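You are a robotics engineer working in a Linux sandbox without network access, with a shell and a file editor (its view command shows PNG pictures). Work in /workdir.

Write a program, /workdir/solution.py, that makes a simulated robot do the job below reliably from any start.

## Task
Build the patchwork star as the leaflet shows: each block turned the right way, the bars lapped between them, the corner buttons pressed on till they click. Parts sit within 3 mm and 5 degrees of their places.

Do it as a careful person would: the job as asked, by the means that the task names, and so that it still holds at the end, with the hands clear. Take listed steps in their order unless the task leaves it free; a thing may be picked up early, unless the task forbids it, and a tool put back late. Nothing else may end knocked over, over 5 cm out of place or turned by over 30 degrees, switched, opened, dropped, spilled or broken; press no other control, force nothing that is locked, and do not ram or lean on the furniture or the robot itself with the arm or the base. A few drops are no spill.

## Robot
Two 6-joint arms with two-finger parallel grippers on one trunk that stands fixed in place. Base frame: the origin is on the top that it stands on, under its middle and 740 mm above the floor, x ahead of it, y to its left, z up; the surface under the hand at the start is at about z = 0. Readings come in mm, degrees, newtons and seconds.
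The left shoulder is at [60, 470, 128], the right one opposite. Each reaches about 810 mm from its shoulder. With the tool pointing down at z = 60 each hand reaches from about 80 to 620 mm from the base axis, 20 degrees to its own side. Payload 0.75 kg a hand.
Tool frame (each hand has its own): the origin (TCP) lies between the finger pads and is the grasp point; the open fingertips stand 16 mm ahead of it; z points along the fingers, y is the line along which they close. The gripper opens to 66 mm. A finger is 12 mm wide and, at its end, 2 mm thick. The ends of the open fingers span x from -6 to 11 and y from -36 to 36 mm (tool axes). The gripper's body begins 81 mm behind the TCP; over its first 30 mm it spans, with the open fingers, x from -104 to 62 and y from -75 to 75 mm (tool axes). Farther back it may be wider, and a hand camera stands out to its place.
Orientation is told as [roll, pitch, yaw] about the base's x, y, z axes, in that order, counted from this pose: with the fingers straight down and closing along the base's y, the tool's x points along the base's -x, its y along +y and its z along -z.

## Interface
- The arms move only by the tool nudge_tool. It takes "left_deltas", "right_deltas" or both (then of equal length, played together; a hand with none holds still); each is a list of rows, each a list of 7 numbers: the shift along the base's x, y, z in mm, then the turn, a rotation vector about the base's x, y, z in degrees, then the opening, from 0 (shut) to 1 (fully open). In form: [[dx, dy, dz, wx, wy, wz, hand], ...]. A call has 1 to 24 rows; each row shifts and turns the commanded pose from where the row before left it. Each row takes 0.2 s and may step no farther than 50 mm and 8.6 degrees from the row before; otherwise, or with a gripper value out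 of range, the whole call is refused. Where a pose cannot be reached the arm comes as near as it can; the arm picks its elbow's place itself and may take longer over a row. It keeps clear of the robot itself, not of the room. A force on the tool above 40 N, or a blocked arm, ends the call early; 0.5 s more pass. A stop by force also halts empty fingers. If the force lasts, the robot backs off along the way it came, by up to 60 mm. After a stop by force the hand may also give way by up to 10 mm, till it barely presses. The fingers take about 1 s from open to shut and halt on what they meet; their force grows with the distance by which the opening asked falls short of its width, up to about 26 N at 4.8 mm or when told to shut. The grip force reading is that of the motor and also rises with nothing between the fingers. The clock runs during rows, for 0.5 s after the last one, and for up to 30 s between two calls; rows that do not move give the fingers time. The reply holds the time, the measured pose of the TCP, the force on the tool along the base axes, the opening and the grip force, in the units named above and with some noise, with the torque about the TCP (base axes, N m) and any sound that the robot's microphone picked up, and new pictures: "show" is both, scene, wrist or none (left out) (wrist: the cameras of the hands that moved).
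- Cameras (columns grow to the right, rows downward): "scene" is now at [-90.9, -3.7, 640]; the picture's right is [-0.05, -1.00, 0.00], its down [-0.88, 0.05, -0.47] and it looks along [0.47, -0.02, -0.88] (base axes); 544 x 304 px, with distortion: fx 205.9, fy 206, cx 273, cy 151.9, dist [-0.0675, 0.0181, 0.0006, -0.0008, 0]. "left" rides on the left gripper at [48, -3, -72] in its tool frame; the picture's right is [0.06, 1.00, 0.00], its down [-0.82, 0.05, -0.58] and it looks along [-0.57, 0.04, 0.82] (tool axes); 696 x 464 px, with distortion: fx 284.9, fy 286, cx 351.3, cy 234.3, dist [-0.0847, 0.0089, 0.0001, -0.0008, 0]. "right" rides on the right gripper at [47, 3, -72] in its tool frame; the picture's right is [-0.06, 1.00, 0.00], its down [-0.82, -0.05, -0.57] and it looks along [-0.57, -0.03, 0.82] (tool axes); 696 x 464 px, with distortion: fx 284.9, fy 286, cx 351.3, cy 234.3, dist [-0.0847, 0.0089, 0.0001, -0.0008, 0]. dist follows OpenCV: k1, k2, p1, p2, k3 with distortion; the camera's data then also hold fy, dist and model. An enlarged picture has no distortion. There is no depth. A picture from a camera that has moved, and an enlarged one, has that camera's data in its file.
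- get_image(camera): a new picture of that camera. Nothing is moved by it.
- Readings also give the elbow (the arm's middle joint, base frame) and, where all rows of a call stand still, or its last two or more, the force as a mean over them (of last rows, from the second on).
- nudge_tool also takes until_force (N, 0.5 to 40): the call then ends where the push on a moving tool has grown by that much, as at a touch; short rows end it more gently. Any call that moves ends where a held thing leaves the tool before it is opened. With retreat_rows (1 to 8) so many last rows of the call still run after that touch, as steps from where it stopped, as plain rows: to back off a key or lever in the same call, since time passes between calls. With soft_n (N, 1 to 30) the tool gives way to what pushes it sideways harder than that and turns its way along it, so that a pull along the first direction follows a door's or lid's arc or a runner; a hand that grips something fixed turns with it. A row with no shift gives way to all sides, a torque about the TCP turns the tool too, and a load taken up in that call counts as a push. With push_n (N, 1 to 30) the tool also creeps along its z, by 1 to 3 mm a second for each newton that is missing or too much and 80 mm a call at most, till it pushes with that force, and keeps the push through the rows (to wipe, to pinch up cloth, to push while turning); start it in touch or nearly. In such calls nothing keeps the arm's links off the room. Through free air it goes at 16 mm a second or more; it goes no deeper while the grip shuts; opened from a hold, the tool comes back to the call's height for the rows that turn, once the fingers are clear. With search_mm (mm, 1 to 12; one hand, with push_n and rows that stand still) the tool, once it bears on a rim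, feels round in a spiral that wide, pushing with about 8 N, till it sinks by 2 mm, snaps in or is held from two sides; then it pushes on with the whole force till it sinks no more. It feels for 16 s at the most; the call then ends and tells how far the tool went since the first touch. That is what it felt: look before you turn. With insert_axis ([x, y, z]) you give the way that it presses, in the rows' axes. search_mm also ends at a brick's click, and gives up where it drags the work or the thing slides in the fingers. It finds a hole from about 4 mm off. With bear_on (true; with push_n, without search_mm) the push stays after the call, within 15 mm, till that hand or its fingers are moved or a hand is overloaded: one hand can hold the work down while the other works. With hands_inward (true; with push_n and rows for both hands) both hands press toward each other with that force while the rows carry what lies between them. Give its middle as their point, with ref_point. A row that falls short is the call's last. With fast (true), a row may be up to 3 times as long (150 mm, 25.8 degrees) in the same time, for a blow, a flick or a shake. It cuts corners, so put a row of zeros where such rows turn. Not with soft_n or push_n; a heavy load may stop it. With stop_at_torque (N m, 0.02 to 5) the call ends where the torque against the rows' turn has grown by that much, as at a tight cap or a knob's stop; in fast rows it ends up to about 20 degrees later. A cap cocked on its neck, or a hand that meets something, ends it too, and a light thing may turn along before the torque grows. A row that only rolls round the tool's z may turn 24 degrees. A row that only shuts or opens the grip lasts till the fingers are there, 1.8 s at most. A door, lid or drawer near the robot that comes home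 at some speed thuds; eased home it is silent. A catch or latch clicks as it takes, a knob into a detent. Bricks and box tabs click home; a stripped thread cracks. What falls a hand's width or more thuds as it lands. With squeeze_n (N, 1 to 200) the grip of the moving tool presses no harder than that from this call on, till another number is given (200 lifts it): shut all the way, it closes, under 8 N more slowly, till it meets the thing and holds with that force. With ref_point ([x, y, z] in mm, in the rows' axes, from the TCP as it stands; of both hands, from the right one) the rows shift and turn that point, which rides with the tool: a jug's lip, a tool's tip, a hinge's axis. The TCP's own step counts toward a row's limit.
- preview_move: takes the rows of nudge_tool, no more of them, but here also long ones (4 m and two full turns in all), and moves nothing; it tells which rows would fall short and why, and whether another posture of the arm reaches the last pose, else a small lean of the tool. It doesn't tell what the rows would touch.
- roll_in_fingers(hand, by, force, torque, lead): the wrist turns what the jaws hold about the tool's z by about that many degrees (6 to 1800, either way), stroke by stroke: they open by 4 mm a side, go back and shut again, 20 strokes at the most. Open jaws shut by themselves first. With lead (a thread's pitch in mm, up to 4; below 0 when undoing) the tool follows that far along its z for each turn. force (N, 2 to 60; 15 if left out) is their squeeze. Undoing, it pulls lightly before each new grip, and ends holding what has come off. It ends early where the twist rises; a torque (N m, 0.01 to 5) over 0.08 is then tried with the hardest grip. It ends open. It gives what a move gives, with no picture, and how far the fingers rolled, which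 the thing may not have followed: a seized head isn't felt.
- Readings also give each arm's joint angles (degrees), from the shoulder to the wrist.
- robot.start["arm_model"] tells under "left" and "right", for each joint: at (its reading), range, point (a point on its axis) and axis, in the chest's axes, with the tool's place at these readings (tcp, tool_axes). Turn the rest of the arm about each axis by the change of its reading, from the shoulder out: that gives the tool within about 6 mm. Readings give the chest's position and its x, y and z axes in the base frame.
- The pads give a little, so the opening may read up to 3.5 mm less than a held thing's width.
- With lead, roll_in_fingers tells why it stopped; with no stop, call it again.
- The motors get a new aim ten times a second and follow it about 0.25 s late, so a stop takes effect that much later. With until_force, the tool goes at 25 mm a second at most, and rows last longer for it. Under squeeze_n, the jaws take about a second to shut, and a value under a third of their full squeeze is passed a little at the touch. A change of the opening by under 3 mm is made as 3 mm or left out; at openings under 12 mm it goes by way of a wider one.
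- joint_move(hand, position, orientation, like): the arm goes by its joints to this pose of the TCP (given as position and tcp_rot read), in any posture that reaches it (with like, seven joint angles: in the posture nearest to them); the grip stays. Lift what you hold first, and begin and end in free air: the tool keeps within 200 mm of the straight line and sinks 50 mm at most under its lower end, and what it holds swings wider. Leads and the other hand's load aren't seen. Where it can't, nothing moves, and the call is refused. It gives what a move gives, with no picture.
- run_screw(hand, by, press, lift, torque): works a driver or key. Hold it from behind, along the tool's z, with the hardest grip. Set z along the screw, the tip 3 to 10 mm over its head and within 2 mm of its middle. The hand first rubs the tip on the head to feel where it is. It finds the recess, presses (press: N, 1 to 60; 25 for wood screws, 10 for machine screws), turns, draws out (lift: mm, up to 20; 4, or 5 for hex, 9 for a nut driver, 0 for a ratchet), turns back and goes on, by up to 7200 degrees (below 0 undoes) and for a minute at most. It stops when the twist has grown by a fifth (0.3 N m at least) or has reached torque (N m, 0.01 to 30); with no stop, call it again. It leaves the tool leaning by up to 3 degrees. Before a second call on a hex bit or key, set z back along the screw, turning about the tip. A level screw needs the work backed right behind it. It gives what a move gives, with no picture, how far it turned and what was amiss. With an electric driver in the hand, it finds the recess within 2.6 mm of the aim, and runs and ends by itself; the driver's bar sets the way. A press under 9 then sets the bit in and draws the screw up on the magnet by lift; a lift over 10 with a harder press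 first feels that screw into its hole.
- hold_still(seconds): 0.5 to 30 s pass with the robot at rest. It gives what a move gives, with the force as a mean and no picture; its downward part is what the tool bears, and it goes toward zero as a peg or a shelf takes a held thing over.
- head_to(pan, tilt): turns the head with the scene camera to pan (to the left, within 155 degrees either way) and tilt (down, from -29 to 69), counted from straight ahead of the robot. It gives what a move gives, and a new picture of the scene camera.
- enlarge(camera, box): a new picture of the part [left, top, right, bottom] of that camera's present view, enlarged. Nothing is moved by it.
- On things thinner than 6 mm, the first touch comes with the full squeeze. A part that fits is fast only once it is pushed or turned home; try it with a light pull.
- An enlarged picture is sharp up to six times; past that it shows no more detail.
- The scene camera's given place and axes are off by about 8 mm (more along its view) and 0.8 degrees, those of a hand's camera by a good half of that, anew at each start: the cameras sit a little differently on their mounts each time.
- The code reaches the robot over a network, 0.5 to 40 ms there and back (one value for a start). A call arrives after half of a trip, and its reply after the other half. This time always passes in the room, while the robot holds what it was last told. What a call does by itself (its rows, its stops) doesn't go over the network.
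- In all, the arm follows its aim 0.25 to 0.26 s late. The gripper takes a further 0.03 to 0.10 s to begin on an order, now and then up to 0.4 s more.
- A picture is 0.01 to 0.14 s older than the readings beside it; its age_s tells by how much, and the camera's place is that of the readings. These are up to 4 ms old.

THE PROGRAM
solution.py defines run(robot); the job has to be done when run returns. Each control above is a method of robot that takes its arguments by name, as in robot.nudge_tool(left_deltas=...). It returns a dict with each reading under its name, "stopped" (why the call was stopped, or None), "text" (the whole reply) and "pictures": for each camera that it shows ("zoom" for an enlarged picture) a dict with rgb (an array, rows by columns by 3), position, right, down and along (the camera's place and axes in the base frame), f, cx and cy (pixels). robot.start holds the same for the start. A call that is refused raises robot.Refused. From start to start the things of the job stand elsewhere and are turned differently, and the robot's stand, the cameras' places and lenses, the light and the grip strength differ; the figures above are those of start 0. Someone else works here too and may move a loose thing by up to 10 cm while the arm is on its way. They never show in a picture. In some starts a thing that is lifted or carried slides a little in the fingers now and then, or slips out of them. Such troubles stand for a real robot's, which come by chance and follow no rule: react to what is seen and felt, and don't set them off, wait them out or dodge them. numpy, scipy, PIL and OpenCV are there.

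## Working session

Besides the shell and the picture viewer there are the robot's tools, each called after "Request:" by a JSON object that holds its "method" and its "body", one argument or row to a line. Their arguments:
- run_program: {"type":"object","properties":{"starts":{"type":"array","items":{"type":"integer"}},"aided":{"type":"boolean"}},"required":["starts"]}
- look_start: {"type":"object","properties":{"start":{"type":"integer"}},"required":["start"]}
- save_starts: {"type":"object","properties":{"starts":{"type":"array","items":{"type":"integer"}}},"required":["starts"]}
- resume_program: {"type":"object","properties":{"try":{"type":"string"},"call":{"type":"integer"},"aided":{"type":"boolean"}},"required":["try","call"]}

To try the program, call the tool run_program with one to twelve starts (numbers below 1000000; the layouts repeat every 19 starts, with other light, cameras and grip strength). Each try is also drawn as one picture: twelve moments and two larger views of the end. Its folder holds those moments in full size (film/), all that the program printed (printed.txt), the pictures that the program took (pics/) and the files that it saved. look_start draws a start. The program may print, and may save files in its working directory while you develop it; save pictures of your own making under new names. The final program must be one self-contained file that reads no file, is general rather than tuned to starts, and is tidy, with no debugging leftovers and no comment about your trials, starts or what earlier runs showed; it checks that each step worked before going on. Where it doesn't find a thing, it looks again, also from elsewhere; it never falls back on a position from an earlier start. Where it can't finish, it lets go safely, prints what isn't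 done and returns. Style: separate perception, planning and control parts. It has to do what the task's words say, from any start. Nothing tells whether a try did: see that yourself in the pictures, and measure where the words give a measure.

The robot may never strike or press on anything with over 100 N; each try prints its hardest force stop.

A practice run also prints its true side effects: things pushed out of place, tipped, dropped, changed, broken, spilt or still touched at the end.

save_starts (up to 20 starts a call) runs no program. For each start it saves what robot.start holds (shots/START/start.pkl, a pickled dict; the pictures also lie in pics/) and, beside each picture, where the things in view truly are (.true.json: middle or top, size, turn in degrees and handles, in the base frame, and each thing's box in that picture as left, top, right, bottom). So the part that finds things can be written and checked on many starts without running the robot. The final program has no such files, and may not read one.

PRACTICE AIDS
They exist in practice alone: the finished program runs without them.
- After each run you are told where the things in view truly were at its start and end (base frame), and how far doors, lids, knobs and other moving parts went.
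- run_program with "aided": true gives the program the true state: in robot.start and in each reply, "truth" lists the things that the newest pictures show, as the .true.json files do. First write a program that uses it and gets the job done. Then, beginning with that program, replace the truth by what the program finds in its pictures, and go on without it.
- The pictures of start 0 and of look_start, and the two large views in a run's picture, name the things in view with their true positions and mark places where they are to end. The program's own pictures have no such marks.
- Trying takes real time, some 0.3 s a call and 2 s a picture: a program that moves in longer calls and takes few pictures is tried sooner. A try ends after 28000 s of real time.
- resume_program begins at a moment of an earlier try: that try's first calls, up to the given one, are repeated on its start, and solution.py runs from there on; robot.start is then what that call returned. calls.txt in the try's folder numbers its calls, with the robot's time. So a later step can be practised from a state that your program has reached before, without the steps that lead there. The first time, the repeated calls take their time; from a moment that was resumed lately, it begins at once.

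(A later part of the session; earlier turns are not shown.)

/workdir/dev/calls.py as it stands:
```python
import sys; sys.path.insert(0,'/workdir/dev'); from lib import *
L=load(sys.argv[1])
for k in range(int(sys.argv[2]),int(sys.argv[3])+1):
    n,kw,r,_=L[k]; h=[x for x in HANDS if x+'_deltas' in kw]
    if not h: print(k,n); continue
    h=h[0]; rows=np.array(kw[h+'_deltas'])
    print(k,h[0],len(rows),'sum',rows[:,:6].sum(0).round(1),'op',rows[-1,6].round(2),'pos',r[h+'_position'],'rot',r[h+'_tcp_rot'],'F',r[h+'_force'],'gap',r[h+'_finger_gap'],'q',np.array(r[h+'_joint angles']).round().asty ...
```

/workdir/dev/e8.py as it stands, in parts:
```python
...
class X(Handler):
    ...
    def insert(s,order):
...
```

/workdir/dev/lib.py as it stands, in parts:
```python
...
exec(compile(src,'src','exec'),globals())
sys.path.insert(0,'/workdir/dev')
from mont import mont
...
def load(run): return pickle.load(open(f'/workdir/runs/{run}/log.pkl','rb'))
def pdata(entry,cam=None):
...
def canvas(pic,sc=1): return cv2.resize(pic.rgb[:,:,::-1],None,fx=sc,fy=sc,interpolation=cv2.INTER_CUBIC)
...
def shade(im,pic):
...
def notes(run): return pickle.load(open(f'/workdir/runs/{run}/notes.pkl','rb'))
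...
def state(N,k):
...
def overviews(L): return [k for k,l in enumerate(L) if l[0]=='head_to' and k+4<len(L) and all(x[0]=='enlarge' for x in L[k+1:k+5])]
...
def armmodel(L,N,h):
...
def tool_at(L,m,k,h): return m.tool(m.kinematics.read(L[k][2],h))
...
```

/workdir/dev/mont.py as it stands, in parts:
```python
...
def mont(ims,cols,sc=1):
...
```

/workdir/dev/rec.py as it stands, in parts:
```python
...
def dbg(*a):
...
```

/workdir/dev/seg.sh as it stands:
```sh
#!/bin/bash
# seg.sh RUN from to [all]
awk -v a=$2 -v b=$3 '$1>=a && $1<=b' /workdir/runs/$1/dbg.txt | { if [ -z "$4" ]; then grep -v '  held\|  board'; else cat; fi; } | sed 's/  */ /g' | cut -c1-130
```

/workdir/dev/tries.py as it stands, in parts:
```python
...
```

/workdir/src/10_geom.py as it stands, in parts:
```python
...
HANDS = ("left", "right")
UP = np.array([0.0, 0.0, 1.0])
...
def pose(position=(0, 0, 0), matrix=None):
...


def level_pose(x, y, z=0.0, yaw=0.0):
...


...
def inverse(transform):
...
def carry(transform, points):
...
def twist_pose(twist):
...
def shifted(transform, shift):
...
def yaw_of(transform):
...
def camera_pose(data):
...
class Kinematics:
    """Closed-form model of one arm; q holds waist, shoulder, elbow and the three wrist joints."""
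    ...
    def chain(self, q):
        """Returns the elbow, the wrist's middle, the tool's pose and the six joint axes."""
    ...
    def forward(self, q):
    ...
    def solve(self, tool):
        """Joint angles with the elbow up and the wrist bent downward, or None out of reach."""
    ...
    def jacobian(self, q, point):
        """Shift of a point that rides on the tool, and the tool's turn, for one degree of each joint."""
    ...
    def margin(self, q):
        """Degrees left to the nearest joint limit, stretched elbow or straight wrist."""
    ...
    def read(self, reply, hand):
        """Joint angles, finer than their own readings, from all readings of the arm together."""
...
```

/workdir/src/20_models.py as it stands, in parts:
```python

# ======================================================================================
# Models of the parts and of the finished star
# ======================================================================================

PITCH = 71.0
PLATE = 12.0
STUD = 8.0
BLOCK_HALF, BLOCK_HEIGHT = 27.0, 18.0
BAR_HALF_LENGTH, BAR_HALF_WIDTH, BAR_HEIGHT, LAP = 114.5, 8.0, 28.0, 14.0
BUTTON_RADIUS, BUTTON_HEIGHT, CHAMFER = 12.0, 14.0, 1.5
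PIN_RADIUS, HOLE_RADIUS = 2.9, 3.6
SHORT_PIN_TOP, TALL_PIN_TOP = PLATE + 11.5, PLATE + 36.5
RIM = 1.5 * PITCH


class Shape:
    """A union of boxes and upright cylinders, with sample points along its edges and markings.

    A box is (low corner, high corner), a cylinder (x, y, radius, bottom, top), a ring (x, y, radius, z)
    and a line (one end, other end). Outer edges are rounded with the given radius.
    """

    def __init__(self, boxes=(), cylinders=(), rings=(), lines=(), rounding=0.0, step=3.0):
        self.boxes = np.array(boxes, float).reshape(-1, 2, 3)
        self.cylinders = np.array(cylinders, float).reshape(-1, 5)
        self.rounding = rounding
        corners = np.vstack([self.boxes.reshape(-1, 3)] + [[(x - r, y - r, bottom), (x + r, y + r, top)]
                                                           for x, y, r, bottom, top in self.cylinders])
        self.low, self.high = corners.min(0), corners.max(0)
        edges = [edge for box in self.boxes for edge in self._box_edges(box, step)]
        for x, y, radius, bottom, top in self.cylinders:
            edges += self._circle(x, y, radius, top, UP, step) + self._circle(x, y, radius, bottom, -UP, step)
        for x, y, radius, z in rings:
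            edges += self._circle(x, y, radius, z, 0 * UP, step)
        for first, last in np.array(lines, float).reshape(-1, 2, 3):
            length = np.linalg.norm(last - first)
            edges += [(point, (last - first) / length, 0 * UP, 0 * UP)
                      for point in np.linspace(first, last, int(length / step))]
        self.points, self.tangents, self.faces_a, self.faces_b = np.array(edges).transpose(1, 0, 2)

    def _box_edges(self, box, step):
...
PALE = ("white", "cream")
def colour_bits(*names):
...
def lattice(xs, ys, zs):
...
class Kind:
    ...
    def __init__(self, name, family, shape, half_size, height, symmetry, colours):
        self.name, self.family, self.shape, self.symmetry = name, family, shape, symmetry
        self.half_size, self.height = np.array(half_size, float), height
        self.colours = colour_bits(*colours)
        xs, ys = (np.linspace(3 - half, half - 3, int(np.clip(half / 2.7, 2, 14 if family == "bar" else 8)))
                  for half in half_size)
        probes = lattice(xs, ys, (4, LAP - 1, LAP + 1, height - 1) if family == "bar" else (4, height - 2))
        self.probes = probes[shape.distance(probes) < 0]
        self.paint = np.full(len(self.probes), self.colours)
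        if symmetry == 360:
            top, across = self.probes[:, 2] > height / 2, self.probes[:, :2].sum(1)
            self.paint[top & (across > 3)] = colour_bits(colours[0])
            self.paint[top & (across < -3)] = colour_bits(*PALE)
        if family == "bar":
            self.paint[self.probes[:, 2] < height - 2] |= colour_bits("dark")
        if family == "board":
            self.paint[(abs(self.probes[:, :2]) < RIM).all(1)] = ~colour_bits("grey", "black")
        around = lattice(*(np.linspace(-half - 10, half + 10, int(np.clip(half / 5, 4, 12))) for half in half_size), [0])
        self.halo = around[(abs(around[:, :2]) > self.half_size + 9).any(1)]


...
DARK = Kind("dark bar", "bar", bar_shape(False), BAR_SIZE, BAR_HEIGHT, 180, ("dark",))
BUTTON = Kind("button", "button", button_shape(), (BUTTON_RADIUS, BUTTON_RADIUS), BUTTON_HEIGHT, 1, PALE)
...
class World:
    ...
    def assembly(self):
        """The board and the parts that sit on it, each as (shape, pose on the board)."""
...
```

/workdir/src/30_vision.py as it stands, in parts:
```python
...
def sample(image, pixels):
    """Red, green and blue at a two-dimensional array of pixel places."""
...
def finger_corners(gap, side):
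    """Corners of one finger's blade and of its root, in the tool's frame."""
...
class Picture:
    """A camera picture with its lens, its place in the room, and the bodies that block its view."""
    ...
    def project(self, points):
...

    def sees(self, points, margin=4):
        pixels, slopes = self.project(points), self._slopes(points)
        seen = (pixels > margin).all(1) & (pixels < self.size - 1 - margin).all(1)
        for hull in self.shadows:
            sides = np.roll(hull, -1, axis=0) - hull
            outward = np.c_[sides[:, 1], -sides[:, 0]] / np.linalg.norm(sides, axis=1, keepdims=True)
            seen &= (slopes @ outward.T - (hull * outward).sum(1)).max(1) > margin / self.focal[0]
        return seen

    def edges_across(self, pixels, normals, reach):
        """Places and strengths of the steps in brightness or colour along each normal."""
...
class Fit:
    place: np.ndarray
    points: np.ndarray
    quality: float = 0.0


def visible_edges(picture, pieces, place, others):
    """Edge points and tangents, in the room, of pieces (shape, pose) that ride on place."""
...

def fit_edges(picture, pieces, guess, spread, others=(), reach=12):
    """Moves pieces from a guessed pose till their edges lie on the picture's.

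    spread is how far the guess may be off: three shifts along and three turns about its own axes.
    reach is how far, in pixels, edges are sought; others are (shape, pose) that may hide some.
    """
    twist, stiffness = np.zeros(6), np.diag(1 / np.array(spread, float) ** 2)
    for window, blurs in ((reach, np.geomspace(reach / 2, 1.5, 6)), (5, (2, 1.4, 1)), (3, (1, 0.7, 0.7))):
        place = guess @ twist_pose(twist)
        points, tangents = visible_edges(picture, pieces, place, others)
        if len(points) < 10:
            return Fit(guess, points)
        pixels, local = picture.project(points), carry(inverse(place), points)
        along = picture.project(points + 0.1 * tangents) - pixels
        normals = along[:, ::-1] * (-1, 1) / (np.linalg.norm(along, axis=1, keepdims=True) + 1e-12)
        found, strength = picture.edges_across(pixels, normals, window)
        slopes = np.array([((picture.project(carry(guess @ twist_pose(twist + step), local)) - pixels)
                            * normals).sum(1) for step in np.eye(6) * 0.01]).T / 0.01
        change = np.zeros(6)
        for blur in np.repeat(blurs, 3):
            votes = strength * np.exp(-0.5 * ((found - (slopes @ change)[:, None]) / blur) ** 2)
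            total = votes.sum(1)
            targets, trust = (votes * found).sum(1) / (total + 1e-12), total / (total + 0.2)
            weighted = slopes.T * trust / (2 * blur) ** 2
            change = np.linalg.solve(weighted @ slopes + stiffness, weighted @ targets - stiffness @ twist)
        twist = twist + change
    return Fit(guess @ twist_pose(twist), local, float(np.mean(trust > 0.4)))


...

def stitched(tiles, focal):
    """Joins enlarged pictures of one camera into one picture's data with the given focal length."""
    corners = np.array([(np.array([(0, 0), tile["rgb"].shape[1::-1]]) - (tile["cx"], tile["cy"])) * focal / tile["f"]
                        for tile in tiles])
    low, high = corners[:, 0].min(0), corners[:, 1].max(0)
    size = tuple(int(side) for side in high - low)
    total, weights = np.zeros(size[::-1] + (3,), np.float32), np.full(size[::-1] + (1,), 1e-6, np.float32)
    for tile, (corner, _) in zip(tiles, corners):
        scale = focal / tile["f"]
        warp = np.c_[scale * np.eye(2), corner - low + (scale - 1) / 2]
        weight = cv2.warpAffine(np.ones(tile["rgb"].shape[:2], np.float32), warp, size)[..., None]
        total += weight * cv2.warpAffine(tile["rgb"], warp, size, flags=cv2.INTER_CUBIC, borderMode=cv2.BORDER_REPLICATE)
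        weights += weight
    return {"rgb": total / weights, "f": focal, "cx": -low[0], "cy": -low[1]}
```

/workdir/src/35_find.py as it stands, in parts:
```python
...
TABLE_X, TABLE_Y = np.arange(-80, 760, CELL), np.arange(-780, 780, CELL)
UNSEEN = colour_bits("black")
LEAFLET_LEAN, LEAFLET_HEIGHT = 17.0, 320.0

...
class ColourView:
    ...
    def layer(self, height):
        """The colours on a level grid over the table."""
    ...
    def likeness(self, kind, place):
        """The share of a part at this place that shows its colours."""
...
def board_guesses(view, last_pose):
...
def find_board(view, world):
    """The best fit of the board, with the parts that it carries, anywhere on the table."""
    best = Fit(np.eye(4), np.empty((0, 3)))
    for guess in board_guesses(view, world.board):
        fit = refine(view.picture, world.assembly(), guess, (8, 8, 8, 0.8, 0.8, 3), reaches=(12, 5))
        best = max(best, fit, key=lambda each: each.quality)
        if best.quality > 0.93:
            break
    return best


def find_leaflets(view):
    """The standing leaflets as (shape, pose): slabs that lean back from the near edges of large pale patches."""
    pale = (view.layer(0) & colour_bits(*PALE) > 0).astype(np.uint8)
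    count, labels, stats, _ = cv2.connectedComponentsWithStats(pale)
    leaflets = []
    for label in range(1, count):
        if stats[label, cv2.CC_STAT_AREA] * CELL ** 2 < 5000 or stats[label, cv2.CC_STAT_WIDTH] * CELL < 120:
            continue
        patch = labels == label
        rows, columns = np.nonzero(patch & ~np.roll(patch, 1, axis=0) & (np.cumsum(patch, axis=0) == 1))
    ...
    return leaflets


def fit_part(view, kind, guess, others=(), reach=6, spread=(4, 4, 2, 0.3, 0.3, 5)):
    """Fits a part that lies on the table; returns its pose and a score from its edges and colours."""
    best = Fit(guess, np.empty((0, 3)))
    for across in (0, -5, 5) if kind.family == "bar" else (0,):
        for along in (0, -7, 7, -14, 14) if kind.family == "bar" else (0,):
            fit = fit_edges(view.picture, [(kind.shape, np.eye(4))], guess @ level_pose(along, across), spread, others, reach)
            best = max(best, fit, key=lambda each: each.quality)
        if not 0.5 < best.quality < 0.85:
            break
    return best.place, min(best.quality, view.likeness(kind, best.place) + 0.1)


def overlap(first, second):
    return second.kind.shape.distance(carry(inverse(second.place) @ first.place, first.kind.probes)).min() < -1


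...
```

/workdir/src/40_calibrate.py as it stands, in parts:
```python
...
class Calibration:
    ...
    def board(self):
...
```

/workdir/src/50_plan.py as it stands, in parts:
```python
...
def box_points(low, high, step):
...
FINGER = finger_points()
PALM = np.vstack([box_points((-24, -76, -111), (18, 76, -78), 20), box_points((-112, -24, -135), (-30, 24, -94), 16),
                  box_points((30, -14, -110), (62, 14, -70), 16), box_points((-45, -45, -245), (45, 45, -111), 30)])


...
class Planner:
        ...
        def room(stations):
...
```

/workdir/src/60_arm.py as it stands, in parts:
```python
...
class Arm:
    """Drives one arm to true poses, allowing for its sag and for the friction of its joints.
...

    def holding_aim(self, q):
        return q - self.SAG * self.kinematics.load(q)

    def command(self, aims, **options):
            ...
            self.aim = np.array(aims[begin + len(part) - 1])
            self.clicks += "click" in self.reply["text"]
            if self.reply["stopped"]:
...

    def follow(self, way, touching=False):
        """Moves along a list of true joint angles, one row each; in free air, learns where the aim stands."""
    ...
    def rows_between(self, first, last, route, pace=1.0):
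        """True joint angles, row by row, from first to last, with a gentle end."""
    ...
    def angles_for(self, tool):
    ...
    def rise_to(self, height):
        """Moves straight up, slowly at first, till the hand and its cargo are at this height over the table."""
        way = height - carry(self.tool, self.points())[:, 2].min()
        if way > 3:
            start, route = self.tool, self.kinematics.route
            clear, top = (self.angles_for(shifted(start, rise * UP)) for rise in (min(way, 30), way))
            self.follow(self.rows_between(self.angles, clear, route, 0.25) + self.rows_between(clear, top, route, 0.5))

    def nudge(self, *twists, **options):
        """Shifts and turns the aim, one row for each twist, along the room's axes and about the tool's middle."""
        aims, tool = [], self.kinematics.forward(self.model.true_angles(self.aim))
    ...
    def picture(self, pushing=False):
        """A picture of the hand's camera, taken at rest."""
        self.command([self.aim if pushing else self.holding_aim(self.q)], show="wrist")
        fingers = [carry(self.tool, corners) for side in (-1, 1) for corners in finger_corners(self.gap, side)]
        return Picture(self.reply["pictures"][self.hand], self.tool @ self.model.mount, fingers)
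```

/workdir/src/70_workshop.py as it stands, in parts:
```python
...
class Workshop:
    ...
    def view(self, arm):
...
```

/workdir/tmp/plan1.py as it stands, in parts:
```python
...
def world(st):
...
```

```bash
cd /workdir && cat > tmp/q.py <<'E'
import sys; sys.path.insert(0,'/workdir/dev'); from lib import *
L=load('013_start101')
for k,l in enumerate(L):
    if l[2].get('heard'): print(k,repr(l[2]['heard']))
for k in overviews(L)[:1]:
    d=pdata(L[k],'scene'); print({a:(b if a!='rgb' else b.shape) for a,b in d.items()})
    for l in L[k+1:k+3]:
        d=pdata(l); print(l[1],{a:(b if a!='rgb' else b.shape) for a,b in d.items()})
print(list(L[5][2].keys()))
for run in ['013_start%d'%s for s in range(101,108)]:
    N=notes(run); w,n=state(N,1000); print(run,[(T[:2,3].round(),round(yaw_of(T))) for s,T in w.fixtures], w.board[:2,3])
E
python3 tmp/q.py; dev/seg.sh 013_start104 270 305; python3 dev/tries.py 013 light dark | cut -c1-150
```

```text
662 'snap'
{'position': array([-81.9,   0.1, 649. ]), 'right': array([ 0., -1.,  0.]), 'down': array([-0.82, -0.  , -0.57]), 'along': array([ 0.57,  0.  , -0.82]), 'f': 257.4, 'cx': 273.0, 'cy': 151.9, 'fy': 257.4, 'dist': array([-0.07,  0.02,  0.  , -0.  ,  0.  ]), 'model': 'radial', 'age_s': 0.029, 'rgb': (304, 544, 3)}
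{'camera': 'scene', 'box': [46, 33, 277, 155]} {'position': array([-81.9,   0.1, 649. ]), 'right': array([ 0., -1.,  0.]), 'down': array([-0.82, -0.  , -0.57]), 'along': array([ 0.57,  0.  , -0.82]), 'f': 575.6, 'cx': 534.7, 'cy': 290.4, 'age_s': 0.039, 'rgb': (307, 544, 3)}
{'camera': 'scene', 'box': [46, 147, 277, 270]} {'position': array([-81.9,   0.1, 649. ]), 'right': array([ 0., -1.,  0.]), 'down': array([-0.82, -0.  , -0.57]), 'along': array([ 0.57,  0.  , -0.82]), 'f': 576.4, 'cx': 534.7, 'cy': 20.3, 'age_s': 0.049, 'rgb': (307, 544, 3)}
['stopped', 'text', '2.24 times; it has an f, cx and cy of its own', 'truth', 'pictures']
013_start101 [(array([556.,  68.]), -1), (array([558., -22.]), 2)] [395.01 102.23]
013_start102 [(array([ 556., -176.]), 2), (array([566., 244.]), -2)] [406.31  34.03]
013_start103 [(array([ 538., -216.]), -8), (array([560., 324.]), -2)] [352.25 142.93]
013_start104 [(array([552., 450.]), 1), (array([ 564., -116.]), -3)] [408.72  52.89]
013_start105 [(array([560.,  58.]), -1), (array([ 560., -316.]), -1)] [361.23  25.59]
013_start106 [(array([570.,  52.]), 2), (array([ 588., -306.]), 0)] [397.14   5.98]
013_start107 [(array([522., -74.]), 0), (array([ 528., -128.]), 2)] [351.44 -39.27]
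270 tap [ 0.01 -0.04 5.76 0.08] [ 0.5 -0.8 -0.3]
271 sink [0.09 0.21 4.76 0.03] [ 0.1 -1.7 0.2] 
272 sink [ 0.54 0.62 3.86 -0.01] [-0.4 -0.2 1.9] 
273 sink [-0.09 0.16 0.18 -0.07] [-0.5 -0.4 1.1] 
273 RESULT teal block [71. 71.] tries 1
277 CHECK 0.99 [ 0.11 -0.02 -0.62 0.33 -0.44 0.04]
277 MOVE right light bar [ 307.21 -120.91] [ 0. -106.5] lean 10 reach 611
281 hover 0.97 [ 0.43 -0.24 -0.28 0.05 0.17 0.13]
284 hover 1.0 [-0.05 -0.23 0.48 -0.01 0.1 -0.01]
286 at part [ 0.74 0.42 0.09 -0.08 0.35 0.25] [-2. -1.9 -0.7]
287 gripped 15.1 [-2.1 -1.6 0. ]
291 look [ 1.72 0.97 68. -0.08] [0.2 0.3 0.2]
296 look [ 0.42 -0.1 42.08 0.55] [-0.2 0.9 -1.1]
297 ready [ 0.56 -0.59 41.78 -0.29] [ 2.3 3.4 -0.9]
298 tap [-1.08 -0.68 30.51 -0.19] [1.6 5.9 3.7]
299 look [ 0.12 -0.62 36.02 -0.32] [1.9 5.5 2.8]
300 SETBACK the right arm cannot reach that far
303 SETBACK the right arm was stopped: stopped in row 5 (right hand): the force on the tool passed its limit at 40 N (the readings
101 @290 r light [0.0, -106.5] lean 10 reach 603 n=1
101 @345 l light [0.0, -35.5] lean 0 reach 477 n=1
101 @397 l light [0.0, 35.5] lean 10 reach 518 n=1
101 @424 r dark [106.5, 0.0] lean 10 reach 584 n=2 | 2.3,0.4,0.1 h12
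101 @510 l dark [-106.5, 0.0] lean 10 reach 413 n=1
101 @559 l dark [-35.5, 0.0] lean 10 reach 468 n=1
101 @605 l dark [35.5, 0.0] lean 10 reach 526 n=1
102 @312 r light [0.0, -106.5] lean 10 reach 558 n=2 | -0.7,1.3,-0.3 h38
102 @354 r light [0.0, -35.5] lean 10 reach 590 n=1
102 @383 r light [0.0, 35.5] lean 22 reach 632 n=1
102 @407 r dark [106.5, 0.0] lean 10 reach 529 n=2 | -1.1,-0.5,-0.1 h15
103 @276 l light [0.0, -106.5] lean 22 reach 390 n=1
103 @310 r light [0.0, -35.5] lean 22 reach 655 n=4 | 3.7,-0.3,0.2 h17 | 4.5,-0.7,0.1 h16 | 3.8,-0.3,-0.1 h15
103 @395 l light [0.0, 35.5] lean 10 reach 490 n=1
103 @426 r dark [106.5, 0.0] lean 10 reach 568 n=1
103 @477 l dark [-106.5, 0.0] lean 0 reach 401 n=1
103 @525 l dark [-35.5, 0.0] lean 0 reach 440 n=1
103 @570 l dark [35.5, 0.0] lean 10 reach 486 n=1
104 @277 r light [0.0, -106.5] lean 10 reach 611 n=1 | -1.1,-0.7,-0.2 h31
104 @318 r light [0.0, -106.5] lean 10 reach 555 n=1
104 @354 l light [0.0, -35.5] lean 0 reach 529 n=1
104 @396 l light [0.0, 35.5] lean 10 reach 559 n=1
104 @424 r dark [106.5, 0.0] lean 10 reach 562 n=1
104 @455 r dark [35.5, 0.0] lean 12 reach 605 n=4 | -1.1,-1.0,0.1 h8 | 2.1,-0.6,-0.1 h7 | 3.5,0.5,0.1 h15
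104 @536 l dark [-106.5, 0.0] lean 10 reach 450 n=1
104 @582 l dark [-35.5, 0.0] lean 0 reach 512 n=5 | -0.3,-0.9,-0.1 h15 | -0.8,0.1,0.1 h12 | 1.7,-0.3,0.1 h14 | -1.5,-0.8,-0.1 h15
105 @285 r light [0.0, 35.5] lean 10 reach 563 n=1
105 @310 r light [0.0, -35.5] lean 10 reach 599 n=2 | 5.0,-1.7,-0.1 h21
105 @366 l light [0.0, -106.5] lean 10 reach 602 n=1
105 @404 r dark [-106.5, 0.0] lean 10 reach 493 n=1
105 @433 r dark [-35.5, 0.0] lean 10 reach 550 n=1
105 @469 r dark [35.5, 0.0] lean 22 reach 611 n=1
105 @524 l dark [106.5, 0.0] lean 0 reach 452 n=8 | -0.6,-0.3,0.1 h23 | -0.4,0.7,-0.1 h23 | 0.8,-0.2,0.5 h24 | -0.3,0.1,-0.0 h23 | 0.1,0.1,-0.0 h23 | 
105 @613 l dark [106.5, 0.0] lean 0 reach 452 n=6 | -0.1,0.8,-0.1 h23 | -0.3,-0.2,-0.2 h22 | 1.4,0.8,0.0 h15 | -2.1,-0.7,0.3 h22 | 0.3,0.8,0.0 h22
106 @320 r light [0.0, -106.5] lean 0 reach 541 n=1
106 @352 r light [0.0, -35.5] lean 10 reach 568 n=1
106 @382 r light [0.0, 35.5] lean 10 reach 602 n=1
106 @413 r dark [106.5, 0.0] lean 10 reach 494 n=2 | -0.4,-0.7,-0.2 h15
106 @473 r dark [35.5, 0.0] lean 10 reach 553 n=2 | -0.2,-0.4,-0.1 h15
106 @523 l dark [-106.5, 0.0] lean 10 reach 500 n=3 | -2.1,-0.7,-0.1 h24 | 2.2,0.9,-0.1 h8
106 @593 l dark [-35.5, 0.0] lean 10 reach 548 n=1
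107 @313 r light [0.0, -106.5] lean 0 reach 478 n=1
107 @346 r light [0.0, -35.5] lean 0 reach 504 n=1
107 @380 r light [0.0, 35.5] lean 10 reach 538 n=1
107 @407 r dark [106.5, 0.0] lean 10 reach 430 n=1
107 @439 r dark [35.5, 0.0] lean 10 reach 489 n=2 | -0.8,-0.8,0.1 h6
107 @481 r dark [-35.5, 0.0] lean 10 reach 551 n=2 | 0.2,0.1,-0.1 h14
107 @540 l dark [-106.5, 0.0] lean 0 reach 504 n=3 | 0.5,2.7,-0.1 h25 | 0.4,0.7,0.1 h15
```

```bash
cd /workdir && cat > tmp/q.py <<'E'
import sys,re,glob,numpy as np
np.set_printoptions(suppress=True,precision=2,linewidth=200)
def nums(l): return [float(x) for x in re.findall(r'-?\d+\.?\d*',' '.join(re.findall(r'\[(.*?)\]',l)))]
rows=[]
for d in sorted(glob.glob('/workdir/runs/013_start*')):
    for l in open(d+'/dbg.txt'):
        w=l.split()
        if w[1]=='MOVE': reach=int(w[-1]); kind=w[3]; n=0
        elif w[1]=='ready':
            n+=1; rd=nums(l); first=True
        elif w[1]=='tap' and first:
            first=False
            if n<=2 and kind!='button': rows.append((reach,np.hypot(*rd[:2]),np.hypot(*nums(l)[:2]),np.hypot(*np.subtract(rd,nums(l))[:2]),nums(l)[6]))
R=np.array(rows)
for a,b in((0,420),(420,480),(480,540),(540,600),(600,700)):
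    r=R[(R[:,0]>=a)&(R[:,0]<b)]; print(a,b,len(r),'ready',np.percentile(r[:,1],[50,90,100]),'tap',np.percentile(r[:,2],[50,90,100]),'drift',np.percentile(r[:,3],[50,90,100]))
E
python3 tmp/q.py; dev/seg.sh 013_start103 325 345; dev/seg.sh 013_start105 530 560;
```

```text
0 420 9 ready [0.86 1.35 1.45] tap [0.5  0.73 0.82] drift [1.07 1.33 1.95]
420 480 24 ready [0.8  1.75 2.72] tap [0.49 1.21 2.46] drift [0.78 1.94 5.15]
480 540 52 ready [0.98 1.89 2.68] tap [0.68 1.47 2.95] drift [1.06 2.43 4.19]
540 600 41 ready [1.25 2.33 2.71] tap [0.56 1.25 2.42] drift [1.39 2.64 4.98]
600 700 22 ready [0.91 2.   2.67] tap [0.76 1.41 2.72] drift [1.21 2.59 4.15]
327 look [ 0.85 -0.74 29.78 -0.2 ] [-2.8 -4. -1.1]
328 ready [ 0.81 0.8 21.82 0.05] [ 4.2 7.5 -0.4]
329 tap [-0.03 -0.39 14.31 -0.1 ] [ 3.8 6.9 -0.3]
330 look [-0.13 -0.33 14.68 -0.16] [ 3. 7. -0.8]
331 sink [ 2.84 -2.11 25.06 -0.19] [-2.4 -4.1 -1.8] 
332 sink [ 2.62 -1.47 20.84 -0.19] [0.8 5. 2.7] 
333 sink [ 3. -1.54 21.05 -0.25] [-4.2 -6.3 -0.9] 
334 sink [ 3.06 -0.04 14.65 0.12] [2. 5. 4.6] 
335 sink [ 3.04 -0.07 14.76 0.12] [-3.6 -5.6 -0.9] 
336 sink [ 3.54 -0.28 15.35 0.09] [1.4 2.6 7.1] 
337 sink [ 3.6 -0.3 15.73 0.1 ] [0.2 1. 3.6] 
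338 sink [ 3.74 -0.32 16.72 0.21] [1. 1.9 9.5] 
341 look [-1.59 -1.19 32.24 -0.3 ] [ 1.4 3.2 -1.4]
342 ready [-0.54 -1.29 18.38 0.02] [ 3.6 6.9 -0.1]
343 tap [ 0.19 0.5 15.62 -0.05] [-0.3 0.1 -1.3]
344 look [ 0.25 0.55 15.99 0.02] [ 0.8 0.8 -1.5]
345 sink [ 0.86 -0.01 15.97 0.13] [ 2.6 5. -0.4] 
530 hover 1.0 [ 2.52 0.13 1.24 -0.57 0.01 -0.1 ]
532 at part [-0.27 0.8 -0.59 -0.02 0.06 -0.04] [0. 1.8 0.7]
533 gripped 14.8 [-0.5 2. -0.4]
537 look [-3.1 -0.7 56.57 -0.18] [ 0.5 -1.1 -1.3]
541 look [ 3.31 -0.54 37.59 0.04] [-0.6 0.9 -0.5]
542 ready [-0.86 0.04 29.44 -0. ] [0.4 0. 0.6]
543 tap [-0.41 -0.26 25.88 0.12] [ 1. -0.6 1.1]
544 tap [-0.59 -0.31 23.37 0.14] [-2.4 1.2 13.4]
545 look [-0.57 -0.13 23.33 0.07] [-1.4 1.4 12.2]
548 look [ 0.66 -0.74 35.61 -0.1 ] [ 0.7 -0.8 -1.3]
549 ready [-0.22 -0.55 31.34 0.08] [ 1.5 0.7 -0.2]
550 tap [ 0.1 0.31 24.13 -0.08] [-1.7 3.4 0.5]
551 tap [-0.44 0.74 23.43 -0.07] [-1.5 1.6 12.4]
552 look [-1.9 0.94 22.8 -0.03] [-0.8 1.9 13.3]
555 look [-0.4 -0.56 35.75 -0.14] [-1. 1. -1.2]
556 ready [ 2.09 -0.15 29.94 -0.04] [0.6 0.2 1.1]
557 tap [ 0.81 -0.62 24.79 0.22] [0.5 0.2 1.6]
558 tap [ 0.82 -0.19 23.56 0.53] [-0.8 2.5 13.6]
559 look [-0.23 0.26 22.96 0.63] [-2. 1.6 13. ]
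```

```bash
cd /workdir && python3 dev/calls.py 013_start104 295 303 | cut -c1-230; cat > tmp/q.py <<'E'
import sys; sys.path.insert(0,'/workdir/dev'); from lib import *
L=load('013_start104'); K=Kinematics(L[0][2],'right'); print(K.limits, K.bend, K.upper,K.fore,K.hand)
N=notes('013_start104'); m=armmodel(L,N,'right'); print(m.errors)
T=tool_at(L,m,299,'right')
for dz in (0,10,20,30,40): print(K.solve(shifted(T,dz*UP)))
for s in range(101,108):
    N=notes('013_start%d'%s); n=[x[2] for x in N if x[1]=='state'][0]
    for h in HANDS: print(s,h,n['errors'][h])
E
python3 tmp/q.py
```

```text
295 r 1 sum [-2.1  1.2 -6.   0.1 -0.1  0.2] op 0.0 pos [289.6, 90.3, 88.3] rot [-2.4, 11.2, -91.8] F [4.0, 7.8, -1.0] gap 15.1 q [ 66  52   0  35   6  84 157]  
296 r 1 sum [ 0.4  0.3 -5.9 -0.4  0.3 -0.1] op 0.0 pos [289.5, 89.8, 85.5] rot [-2.4, 11.1, -91.7] F [-0.2, 0.9, -1.1] gap 15.1 q [ 66  52   0  35   6  84 157]   right
297 r 1 sum [ 1.3 -1.5  0.7  0.6  0.5 -1. ] op 0.0 pos [290.2, 89.8, 85.3] rot [-2.9, 11.3, -92.7] F [2.3, 3.4, -0.9] gap 15.1 q [ 65  52   0  35   7  83 157]  
298 r 5 sum [ -1.8  -0.  -17.6  -1.    0.2   0.5] op 0.0 pos [290.3, 88.2, 74.1] rot [-2.9, 11.3, -92.7] F [1.6, 5.9, 3.7] gap 15.1 q [ 65  51   0  39   7  81 157]  
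299 r 1 sum [0. 0. 0. 0. 0. 0.] op 0.0 pos [290.3, 88.2, 74.1] rot [-2.9, 11.3, -92.7] F [1.9, 5.5, 2.8] gap 15.1 q [ 65  51   0  39   7  80 157]   right
300 r 6 sum [ 0.2 -1.2 28.3  0.3 -0.1  0.2] op 0.0 pos [292.2, 85.9, 101.9] rot [-2.9, 11.1, -91.8] F [0.9, -0.7, -4.2] gap 15.1 q [ 65  52   0  33   7  87 157]  
301 r 3 sum [ 1.6 -2.5  9.8 -0.3  0.   0.2] op 0.0 pos [292.1, 84.4, 112.1] rot [-2.9, 10.9, -91.7] F [-2.1, -5.5, -5.7] gap 15.3 q [ 65  52   0  30   7  89 157]  
302 r 1 sum [ 0.3 -1.   0.9  0.  -0.   0. ] op 0.0 pos [292.2, 84.5, 113.6] rot [-3.0, 10.9, -91.6] F [0.4, 0.7, -5.1] gap 15.3 q [ 65  52   0  30   7  90 157]   right
303 r 24 sum [  -8.8 -538.3  127.    -4.3  -12.5   87.6] op 0.0 pos [322.9, 18.5, 66.2] rot [-7.1, 6.8, -83.1] F [-2.6, -9.9, 1.7] gap 15.3 q [ 58  45   0  52  10  82 140]  stopped in row 5 (right hand): the force on the tool pass
[[-175.  175.]
 [-104.   70.]
 [   2.  178.]
 [-175.  175.]
 [-105.  126.]
 [-175.  175.]] 11.212119445366973 305.8963549962634 299.951612764459 199.73464897207992
[ 1.    0.43 -0.32 -3.05 -0.92  1.59 -0.   -0.01  0.   -0.02 -0.08  0.01  4.01  7.11 11.03  0.01  0.28  0.19]
[ 66.3   51.43  38.64   3.98  79.63 158.7 ]
[ 66.3   51.5   36.6    3.96  81.6  158.84]
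[ 66.3   51.74  34.24   3.94  83.72 158.99]
[ 66.3   52.2   31.44   3.93  86.05 159.15]
[ 66.3   52.99  27.99   3.92  88.7  159.33]
101 left [-0.69 -0.   -0.16  2.55 -0.28  1.99  0.   -0.01  0.04 -0.23 -0.24  0.   -1.02 -5.37 -9.34  0.22  0.34  0.21]
101 right [ 0.24  0.22  0.58 -1.88  0.47 -0.26  0.   -0.01 -0.05 -0.14 -0.09  0.01 -1.2   1.15 -9.39  0.57 -0.56 -0.39]
102 left [ 1.05 -0.16 -0.08 -2.84 -1.96  0.74 -0.    0.01 -0.02  0.26 -0.06  0.01  1.64  1.25  6.75  0.3  -0.22 -0.19]
102 right [ 0.84 -0.18 -0.26 -1.02 -3.31  1.52 -0.    0.    0.07  0.29 -0.1  -0.    4.09  0.45 -3.24  0.12  0.08  0.05]
103 left [ 0.65  0.28 -0.09 -1.68  0.93  2.55 -0.   -0.02  0.04 -0.26 -0.09 -0.01  1.81 -0.01 -2.72  0.1  -0.18 -0.2 ]
103 right [ 1.39  0.06  0.37 -3.1   0.14  3.01  0.   -0.   -0.07  0.13  0.06  0.01  3.25 -5.45  0.59  0.    0.39  0.31]
104 left [ 0.44 -0.37  0.12 -0.14 -2.05  0.34  0.    0.02  0.    0.18  0.11  0.02  2.75  0.68 -8.44  0.   -0.06 -0.08]
104 right [ 1.    0.43 -0.32 -3.05 -0.92  1.59 -0.   -0.01  0.   -0.02 -0.08  0.01  4.01  7.11 11.03  0.01  0.28  0.19]
105 left [-0.47 -0.35 -0.09  1.61  1.55 -1.01  0.    0.03 -0.05  0.16  0.2   0.02 -7.01 -1.33 -9.76  0.19 -0.    0.1 ]
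105 right [ 0.05 -0.28  0.06 -0.61  1.72 -2.46 -0.    0.02 -0.03  0.09  0.09  0.02 -1.97  0.58 -0.51 -0.09 -0.5  -0.39]
106 left [ 0.9   0.26 -0.02 -1.31 -2.08  1.31  0.   -0.01  0.01 -0.13 -0.15 -0.02  4.15 -0.66  7.71 -0.3   0.41  0.22]
106 right [ -0.39   0.14  -0.33  -0.09   0.66  -2.51  -0.    -0.     0.04  -0.07   0.13  -0.01   3.12  -0.4  -11.41   0.31   0.04  -0.06]
107 left [-1.23 -0.73 -0.08  3.46  1.51 -1.2   0.    0.03 -0.01  0.16  0.12  0.03 -0.28  1.89 -7.51 -0.07 -0.22 -0.13]
107 right [ 0.42  0.03 -0.09 -1.14  0.11 -0.06 -0.    0.01  0.04 -0.07 -0.06  0.01 -1.06 -4.08 -3.66  0.14 -0.32 -0.21]
```

```bash
cd /workdir && cat > tmp/q.py <<'E'
import sys; sys.path.insert(0,'/workdir/dev'); from lib import *
for s in (101,103,105,107):
  L=load('013_start%d'%s)
  for h in HANDS:
    K=Kinematics(L[0][2],h); X=[];Y=[];Z=[]
    def tq(r):
        q=K.read(r,h); J=K.jacobian(q,K.forward(q)[:3,3])
        return q,J,np.degrees(J[:3].T@np.array(r[h+'_force']))/1000+J[3:].T@np.array(r[h+'_moment'])
    for k in range(2,len(L)):
        n,kw,r,_=L[k]
        if n!='nudge_tool' or h+'_deltas' not in kw or r['stopped'] or L[k-1][0]!='nudge_tool' or L[k-1][2]['stopped']: continue
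        rows=np.array(kw[h+'_deltas'])
        if len(rows)>2 or abs(rows[:,:3]).sum()>8 or abs(rows[:,:3]).sum()<.5: continue
        q0,J,t0=tq(L[k-1][2]); q1,_,t1=tq(r)
        X.append(np.linalg.solve(J,rows[:,:6].sum(0))-(q1-q0)); Y.append(t1-t0); Z.append(t1)
    X=np.array(X);Y=np.array(Y)
    k=(X*Y).sum(0)/(X*X).sum(0); print(s,h,len(X),k,(Y-k*X).std(0), np.median(abs(np.array(Z)),0))
E
python3 tmp/q.py
```

```text
101 left 146 [-0.03 -0.27 -1.41 -0.13  0.09 -0.01] [0.32 0.77 0.62 0.14 0.45 0.03] [0.15 0.33 0.43 0.08 0.18 0.02]
101 right 35 [ 0.07  0.52 -1.22  0.14 -0.23 -0.01] [0.5  1.01 1.09 0.14 0.99 0.04] [0.19 0.48 0.52 0.07 0.29 0.02]
103 left 143 [-0.5  -0.2  -1.85 -0.18  0.14 -0.03] [0.33 0.74 0.54 0.17 0.53 0.03] [0.17 0.43 0.45 0.08 0.16 0.01]
103 right 47 [ 0.25  0.87 -1.43  0.03  0.43 -0.01] [0.44 1.62 1.34 0.14 0.99 0.04] [0.21 0.59 0.57 0.08 0.25 0.02]
105 left 131 [-0.18 -0.04 -1.71 -0.    0.17 -0.01] [0.38 0.96 0.57 0.14 0.58 0.03] [0.18 0.43 0.52 0.1  0.23 0.02]
105 right 71 [-0.28  0.2  -1.46 -0.36  0.6  -0.03] [0.49 1.31 0.84 0.18 0.67 0.04] [0.21 0.38 0.76 0.09 0.26 0.02]
107 left 92 [-0.09 -0.03 -1.57 -0.13 -0.11 -0.03] [0.38 0.83 0.6  0.14 0.49 0.03] [0.23 1.58 0.93 0.13 0.35 0.01]
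107 right 147 [-0.39 -0.3  -1.69 -0.12  0.04 -0.01] [0.36 0.78 0.58 0.15 0.51 0.03] [0.19 0.34 0.44 0.08 0.21 0.02]
```

```bash
cd /workdir && cp -r src src_013 && python3 - <<'E'
import re
def sub(path,a,b,count=1):
    s=open(path).read()
    assert a in s,(path,a)
    open(path,'w').write(s.replace(a,b) if count==0 else s.replace(a,b,count))

# ---- vision: several pictures in one fit, exposure of tiles
s=open('src/30_vision.py').read()
i=s.index('def fit_edges'); 
s=s[:i]+'''def edge_readings(picture, pieces, guess, twist, others, window):
    """For each visible edge point: its place on the pieces, the edges found across it, and how the twist moves it."""
    place = guess @ twist_pose(twist)
    points, tangents = visible_edges(picture, pieces, place, others)
    if len(points) < 10:
        return None
    pixels, local = picture.project(points), carry(inverse(place), points)
    along = picture.project(points + 0.1 * tangents) - pixels
    normals = along[:, ::-1] * (-1, 1) / (np.linalg.norm(along, axis=1, keepdims=True) + 1e-12)
    slopes = np.array([((picture.project(carry(guess @ twist_pose(twist + step), local)) - pixels) * normals).sum(1)
                       for step in np.eye(6) * 0.01]).T / 0.01
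    return (local, *picture.edges_across(pixels, normals, window), slopes)


def fit_edges(pictures, pieces, guess, spread, others=(), reach=12):
    """Moves pieces from a guessed pose till their edges lie on those of the pictures.

    spread is how far the guess may be off: three shifts along and three turns about its own axes.
    reach is how far, in pixels, edges are sought; others are (shape, pose) that may hide some.
    """
    twist, stiffness = np.zeros(6), np.diag(1 / np.array(spread, float) ** 2)
    for window, blurs in ((reach, np.geomspace(reach / 2, 1.5, 6)), (5, (2, 1.4, 1)), (3, (1, 0.7, 0.7))):
        readings = list(filter(None, (edge_readings(picture, pieces, guess, twist, others, window) for picture in pictures)))
        if not readings:
            return Fit(guess)
        local, found, strength, slopes = (np.vstack(column) for column in zip(*readings))
        change = np.zeros(6)
        for blur in np.repeat(blurs, 3):
            votes = strength * np.exp(-0.5 * ((found - (slopes @ change)[:, None]) / blur) ** 2)
            total = votes.sum(1)
            targets, trust = (votes * found).sum(1) / (total + 1e-12), total / (total + 0.2)
            weighted = slopes.T * trust / (2 * blur) ** 2
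            change = np.linalg.solve(weighted @ slopes + stiffness, weighted @ targets - stiffness @ twist)
        twist = twist + change
    return Fit(guess @ twist_pose(twist), local, float(np.mean(trust > 0.4)))


def refine(pictures, pieces, guess, spread, others=(), reaches=(16, 5)):
    for reach in reaches:
        fit = fit_edges(pictures, pieces, guess, spread, others, reach)
        guess = fit.place
    return fit


def best_fit(fits, enough=1.0):
    """The best of the fits; stops at the first that is good enough."""
    best = None
    for fit in fits:
        if best is None or fit.quality > best.quality:
            best = fit
        if best.quality > enough:
            break
    return best


def matched(tile, whole):
    """The data of an enlarged picture, brought to the exposure of the picture that it is a part of."""
    part, rows, columns = Picture(tile, whole.place), *tile["rgb"].shape[:2]
    points = part.rays(lattice(np.linspace(8, columns - 8, 40), np.linspace(8, rows - 8, 24), [0])[:, :2], 1000)
    ours, theirs = (sample(picture.rgb, picture.project(points)[None]) + 1.0 for picture in (part, whole))
    return {**tile, "rgb": tile["rgb"] * np.float32(np.median(theirs / ours))}


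def stitched(tiles, focal):'''+s.split('def stitched(tiles, focal):')[1]
s=s.replace('''    points: np.ndarray
    quality''','''    points: np.ndarray = ()
    quality''')
s=s.replace('''    def sees(self, points, margin=4):''','''    def rays(self, pixels, depth):
        """The points at a depth that a picture without distortion shows at these pixels."""
        return carry(self.place, depth * np.c_[(pixels - self.middle) / self.focal, np.ones(len(pixels))])

    def sees(self, points, margin=4):''')
open('src/30_vision.py','w').write(s)

sub('src/35_find.py','''    best = Fit(np.eye(4), np.empty((0, 3)))
    for guess in board_guesses(view, world.board):
        fit = refine(view.picture, world.assembly(), guess, (8, 8, 8, 0.8, 0.8, 3), reaches=(12, 5))
        best = max(best, fit, key=lambda each: each.quality)
        if best.quality > 0.93:
            break
    return best
''','''    fits = (refine([view.picture], world.assembly(), guess, HEAD_SPREAD, reaches=(12, 5))
            for guess in board_guesses(view, world.board))
    return best_fit(fits, 0.93) or Fit(np.eye(4))
''')
sub('src/35_find.py','''LEAFLET_LEAN, LEAFLET_HEIGHT = 17.0, 320.0''','''HEAD_SPREAD = (8, 8, 8, 0.8, 0.8, 3)
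LEAFLET_LEAN, LEAFLET_HEIGHT = 17.0, 320.0''')
sub('src/35_find.py','''    pale = (view.layer(0) & colour_bits(*PALE) > 0).astype(np.uint8)
''','''    pale = (view.layer(0) & colour_bits(*PALE) > 0).astype(np.uint8)
    pale[TABLE_X < 380] = 0
''')
sub('src/35_find.py','''    best = Fit(guess, np.empty((0, 3)))
    for across in (0, -5, 5) if kind.family == "bar" else (0,):
        for along in (0, -7, 7, -14, 14) if kind.family == "bar" else (0,):
            fit = fit_edges(view.picture, [(kind.shape, np.eye(4))], guess @ level_pose(along, across), spread, others, reach)
''','''    best = Fit(guess)
    for across in (0, -5, 5) if kind.family == "bar" else (0,):
        for along in (0, -7, 7, -14, 14) if kind.family == "bar" else (0,):
            fit = fit_edges([view.picture], kind.pieces, guess @ level_pose(along, across), spread, others, reach)
''')
sub('src/35_find.py','''def overlap(first, second):''','''def turned_right(view, kind, place):
    """Whether a split block shows its coloured half where this pose has it."""
    quarters = range(0, kind.symmetry, 90) if kind.family == "block" else [0]
    return max(quarters, key=lambda yaw: view.likeness(kind, place @ level_pose(0, 0, 0, yaw))) == 0


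def overlap(first, second):''')
sub('src/20_models.py','''        self.half_size, self.height = np.array(half_size, float), height
''','''        self.half_size, self.height = np.array(half_size, float), height
        self.pieces = [(shape, np.eye(4))]
''')
sub('src/40_calibrate.py','''    best = Fit(guess, np.empty((0, 3)))
    for turn in sorted(itertools.product((0, -4, 4, -8, 8), repeat=2), key=np.linalg.norm):
        place = picture.place @ twist_pose((0, 0, 0, *turn, 0)) @ inverse(picture.place) @ guess
        for reach in (20, 10):
            fit = fit_edges(picture, pieces, place, (20, 20, 20, 5, 5, 5), reach=reach)
            place = fit.place
        best = max(best, fit, key=lambda each: each.quality)
        if best.quality > 0.8:
            break
    return best
''','''    turns = sorted(itertools.product((0, -4, 4, -8, 8), repeat=2), key=np.linalg.norm)
    places = (picture.place @ twist_pose((0, 0, 0, *turn, 0)) @ inverse(picture.place) @ guess for turn in turns)
    return best_fit((refine([picture], pieces, place, (20, 20, 20, 5, 5, 5), reaches=(20, 10)) for place in places), 0.8)
''')
open('src/37_track.py','w').write('''
# ======================================================================================
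# Perception: following the board and a held part
# ======================================================================================


def track_board(picture, world, others):
    """The fit of the board near its last known pose."""
    shifts = sorted(itertools.product((0, -6, 6), repeat=2), key=np.linalg.norm)
    return best_fit((refine([picture], world.assembly(), world.board @ level_pose(*shift), (3, 3, 2, 0.3, 0.3, 1), others)
                     for shift in shifts), 0.82)


def track_held(picture, kind, guess):
    """The fit of a part in the fingers; it is taken to have tipped only where that explains the picture better.

    A dark bar's plain top does not tell the hand's camera how far it lies along itself, so that is left as it is.
    """
    spin = 0.01 if kind is BUTTON else 3
    spread = (0.1 if kind is DARK else 3, 3, 3, 0.2, 3 if kind.family == "bar" else 0.2, spin)
    firm = best_fit((refine([picture], kind.pieces, guess, spread, reaches=reaches)
                     for reaches in ((5, 3), (14, 4), (28, 12, 4))), 0.9)
    if firm.quality > 0.9:
        return firm
    loose = refine([picture], kind.pieces, guess, (4, 4, 4, 5, 5, spin), reaches=(28, 12, 4))
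    return loose if loose.quality > firm.quality + 0.1 else firm


def track_along(picture, from_head, kind, guess, others):
    """The fit of a held bar in the pictures of the hand and of the head together."""
    places = [refine([picture, from_head], kind.pieces, guess @ level_pose(along, 0), (3, 1, 2, 0.2, 2, 1), others, (5, 3)).place
              for along in (0, -3, 3)]
    fits = [(fit_edges([from_head], kind.pieces, place, [0.01] * 6, others, 3), place) for place in places]
    fit, place = max(fits, key=lambda pair: pair[0].quality)
    return Fit(place, fit.points, fit.quality)


def track_seated(picture, kind, seat, others):
    """The fit of a part that stands on or over its seat."""
    spread = (0.5, 0.5, 3, 0.3 if kind.family == "bar" else 1, 2, 0.01 if kind is BUTTON else 0.5)
    return best_fit(refine([picture], kind.pieces, shifted(seat, lift * UP), spread, others, (6, 3)) for lift in (0, 4, 8, 12))


def end_heights(kind, place, seat):
    """How high the lower and the higher end of a part stand over its seat."""
    offset = inverse(seat) @ place
    return offset[2, 3] + np.array([-1, 1]) * abs(offset[2, 0]) * (RIM if kind.family == "bar" else 0)


def misplacement(kind, place, seat):
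    """How far a part is from its seat: (x, y, height of its higher end, turn), along the seat's axes."""
    offset = inverse(seat) @ place
    return np.r_[offset[:2, 3], end_heights(kind, place, seat)[1], 0 if kind is BUTTON else yaw_of(offset)]
''')

# ---- planning
sub('src/50_plan.py','''PALM = np.vstack([box_points((-24, -76, -111), (18, 76, -78), 20), box_points((-112, -24, -135), (-30, 24, -94), 16),
                  box_points((30, -14, -110), (62, 14, -70), 16), box_points((-45, -45, -245), (45, 45, -111), 30)])
''','''PALM_PIECES = [box_points((-24, -76, -111), (18, 76, -78), 20), box_points((-112, -24, -135), (-30, 24, -94), 16),
               box_points((30, -14, -110), (62, 14, -70), 16), box_points((-45, -45, -245), (45, 45, -111), 30)]
PALM = np.vstack(PALM_PIECES)
JOINT_HOUSING = box_points((-40, -40, -40), (40, 40, 40), 100)
''')
sub('src/60_arm.py','''self.clicks += "click" in self.reply["text"]''','''self.clicks += any(sound in str(self.reply.get("heard")) for sound in ("snap", "click"))''')
sub('src/60_arm.py','''    def holding_aim(self, q):''','''    def fingers(self):
        return [carry(self.tool, corners) for side in (-1, 1) for corners in finger_corners(self.gap, side)]

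    def outline(self):
        """The whole arm as convex pieces, each given by its corners in the room."""
        elbow, wrist, _, _ = self.kinematics.chain(self.angles)
        links = [np.vstack([end + JOINT_HOUSING, elbow + JOINT_HOUSING]) for end in (self.kinematics.shoulder, wrist)]
        return self.fingers() + [carry(self.tool, piece) for piece in PALM_PIECES] + links

    def holding_aim(self, q):''')
sub('src/60_arm.py','''        fingers = [carry(self.tool, corners) for side in (-1, 1) for corners in finger_corners(self.gap, side)]
        return Picture(self.reply["pictures"][self.hand], self.tool @ self.model.mount, fingers)''','''        return Picture(self.reply["pictures"][self.hand], self.tool @ self.model.mount, self.fingers())''')
sub('src/60_arm.py','''        way = height - carry(self.tool, self.points())[:, 2].min()
        if way > 3:
            start, route = self.tool, self.kinematics.route
            clear, top = (self.angles_for(shifted(start, rise * UP)) for rise in (min(way, 30), way))
            self.follow(self.rows_between(self.angles, clear, route, 0.25) + self.rows_between(clear, top, route, 0.5))
''','''        way = height - carry(self.tool, self.points())[:, 2].min()
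        while way > 3 and self.kinematics.margin(self.kinematics.solve(shifted(self.tool, way * UP))) < -4:
            way -= 2
        if way > 3:
            route = self.kinematics.route
            clear, top = (self.angles_for(shifted(self.tool, rise * UP)) for rise in (min(way, 30), way))
            self.follow(self.rows_between(self.angles, clear, route, 0.25) + self.rows_between(clear, top, route, 0.5))
''')
E
cat > tmp/q.py <<'E'
import sys; sys.path.insert(0,'/workdir/dev'); from lib import *
ims=[]
for s in (101,103,105,107):
    L=load('013_start%d'%s); d=pdata(L[0],'scene')
    class R: start=L[0][2]
    arms=[Arm(R,h) for h in HANDS]
    pic=Picture(d,camera_pose(d),[c for a in arms for c in a.outline()])
    ims.append(shade(canvas(pic,2),pic))
cv2.imwrite('tmp/a.png',mont(ims,2,.75))
E
python3 tmp/q.py
```

```text
(no output)
```

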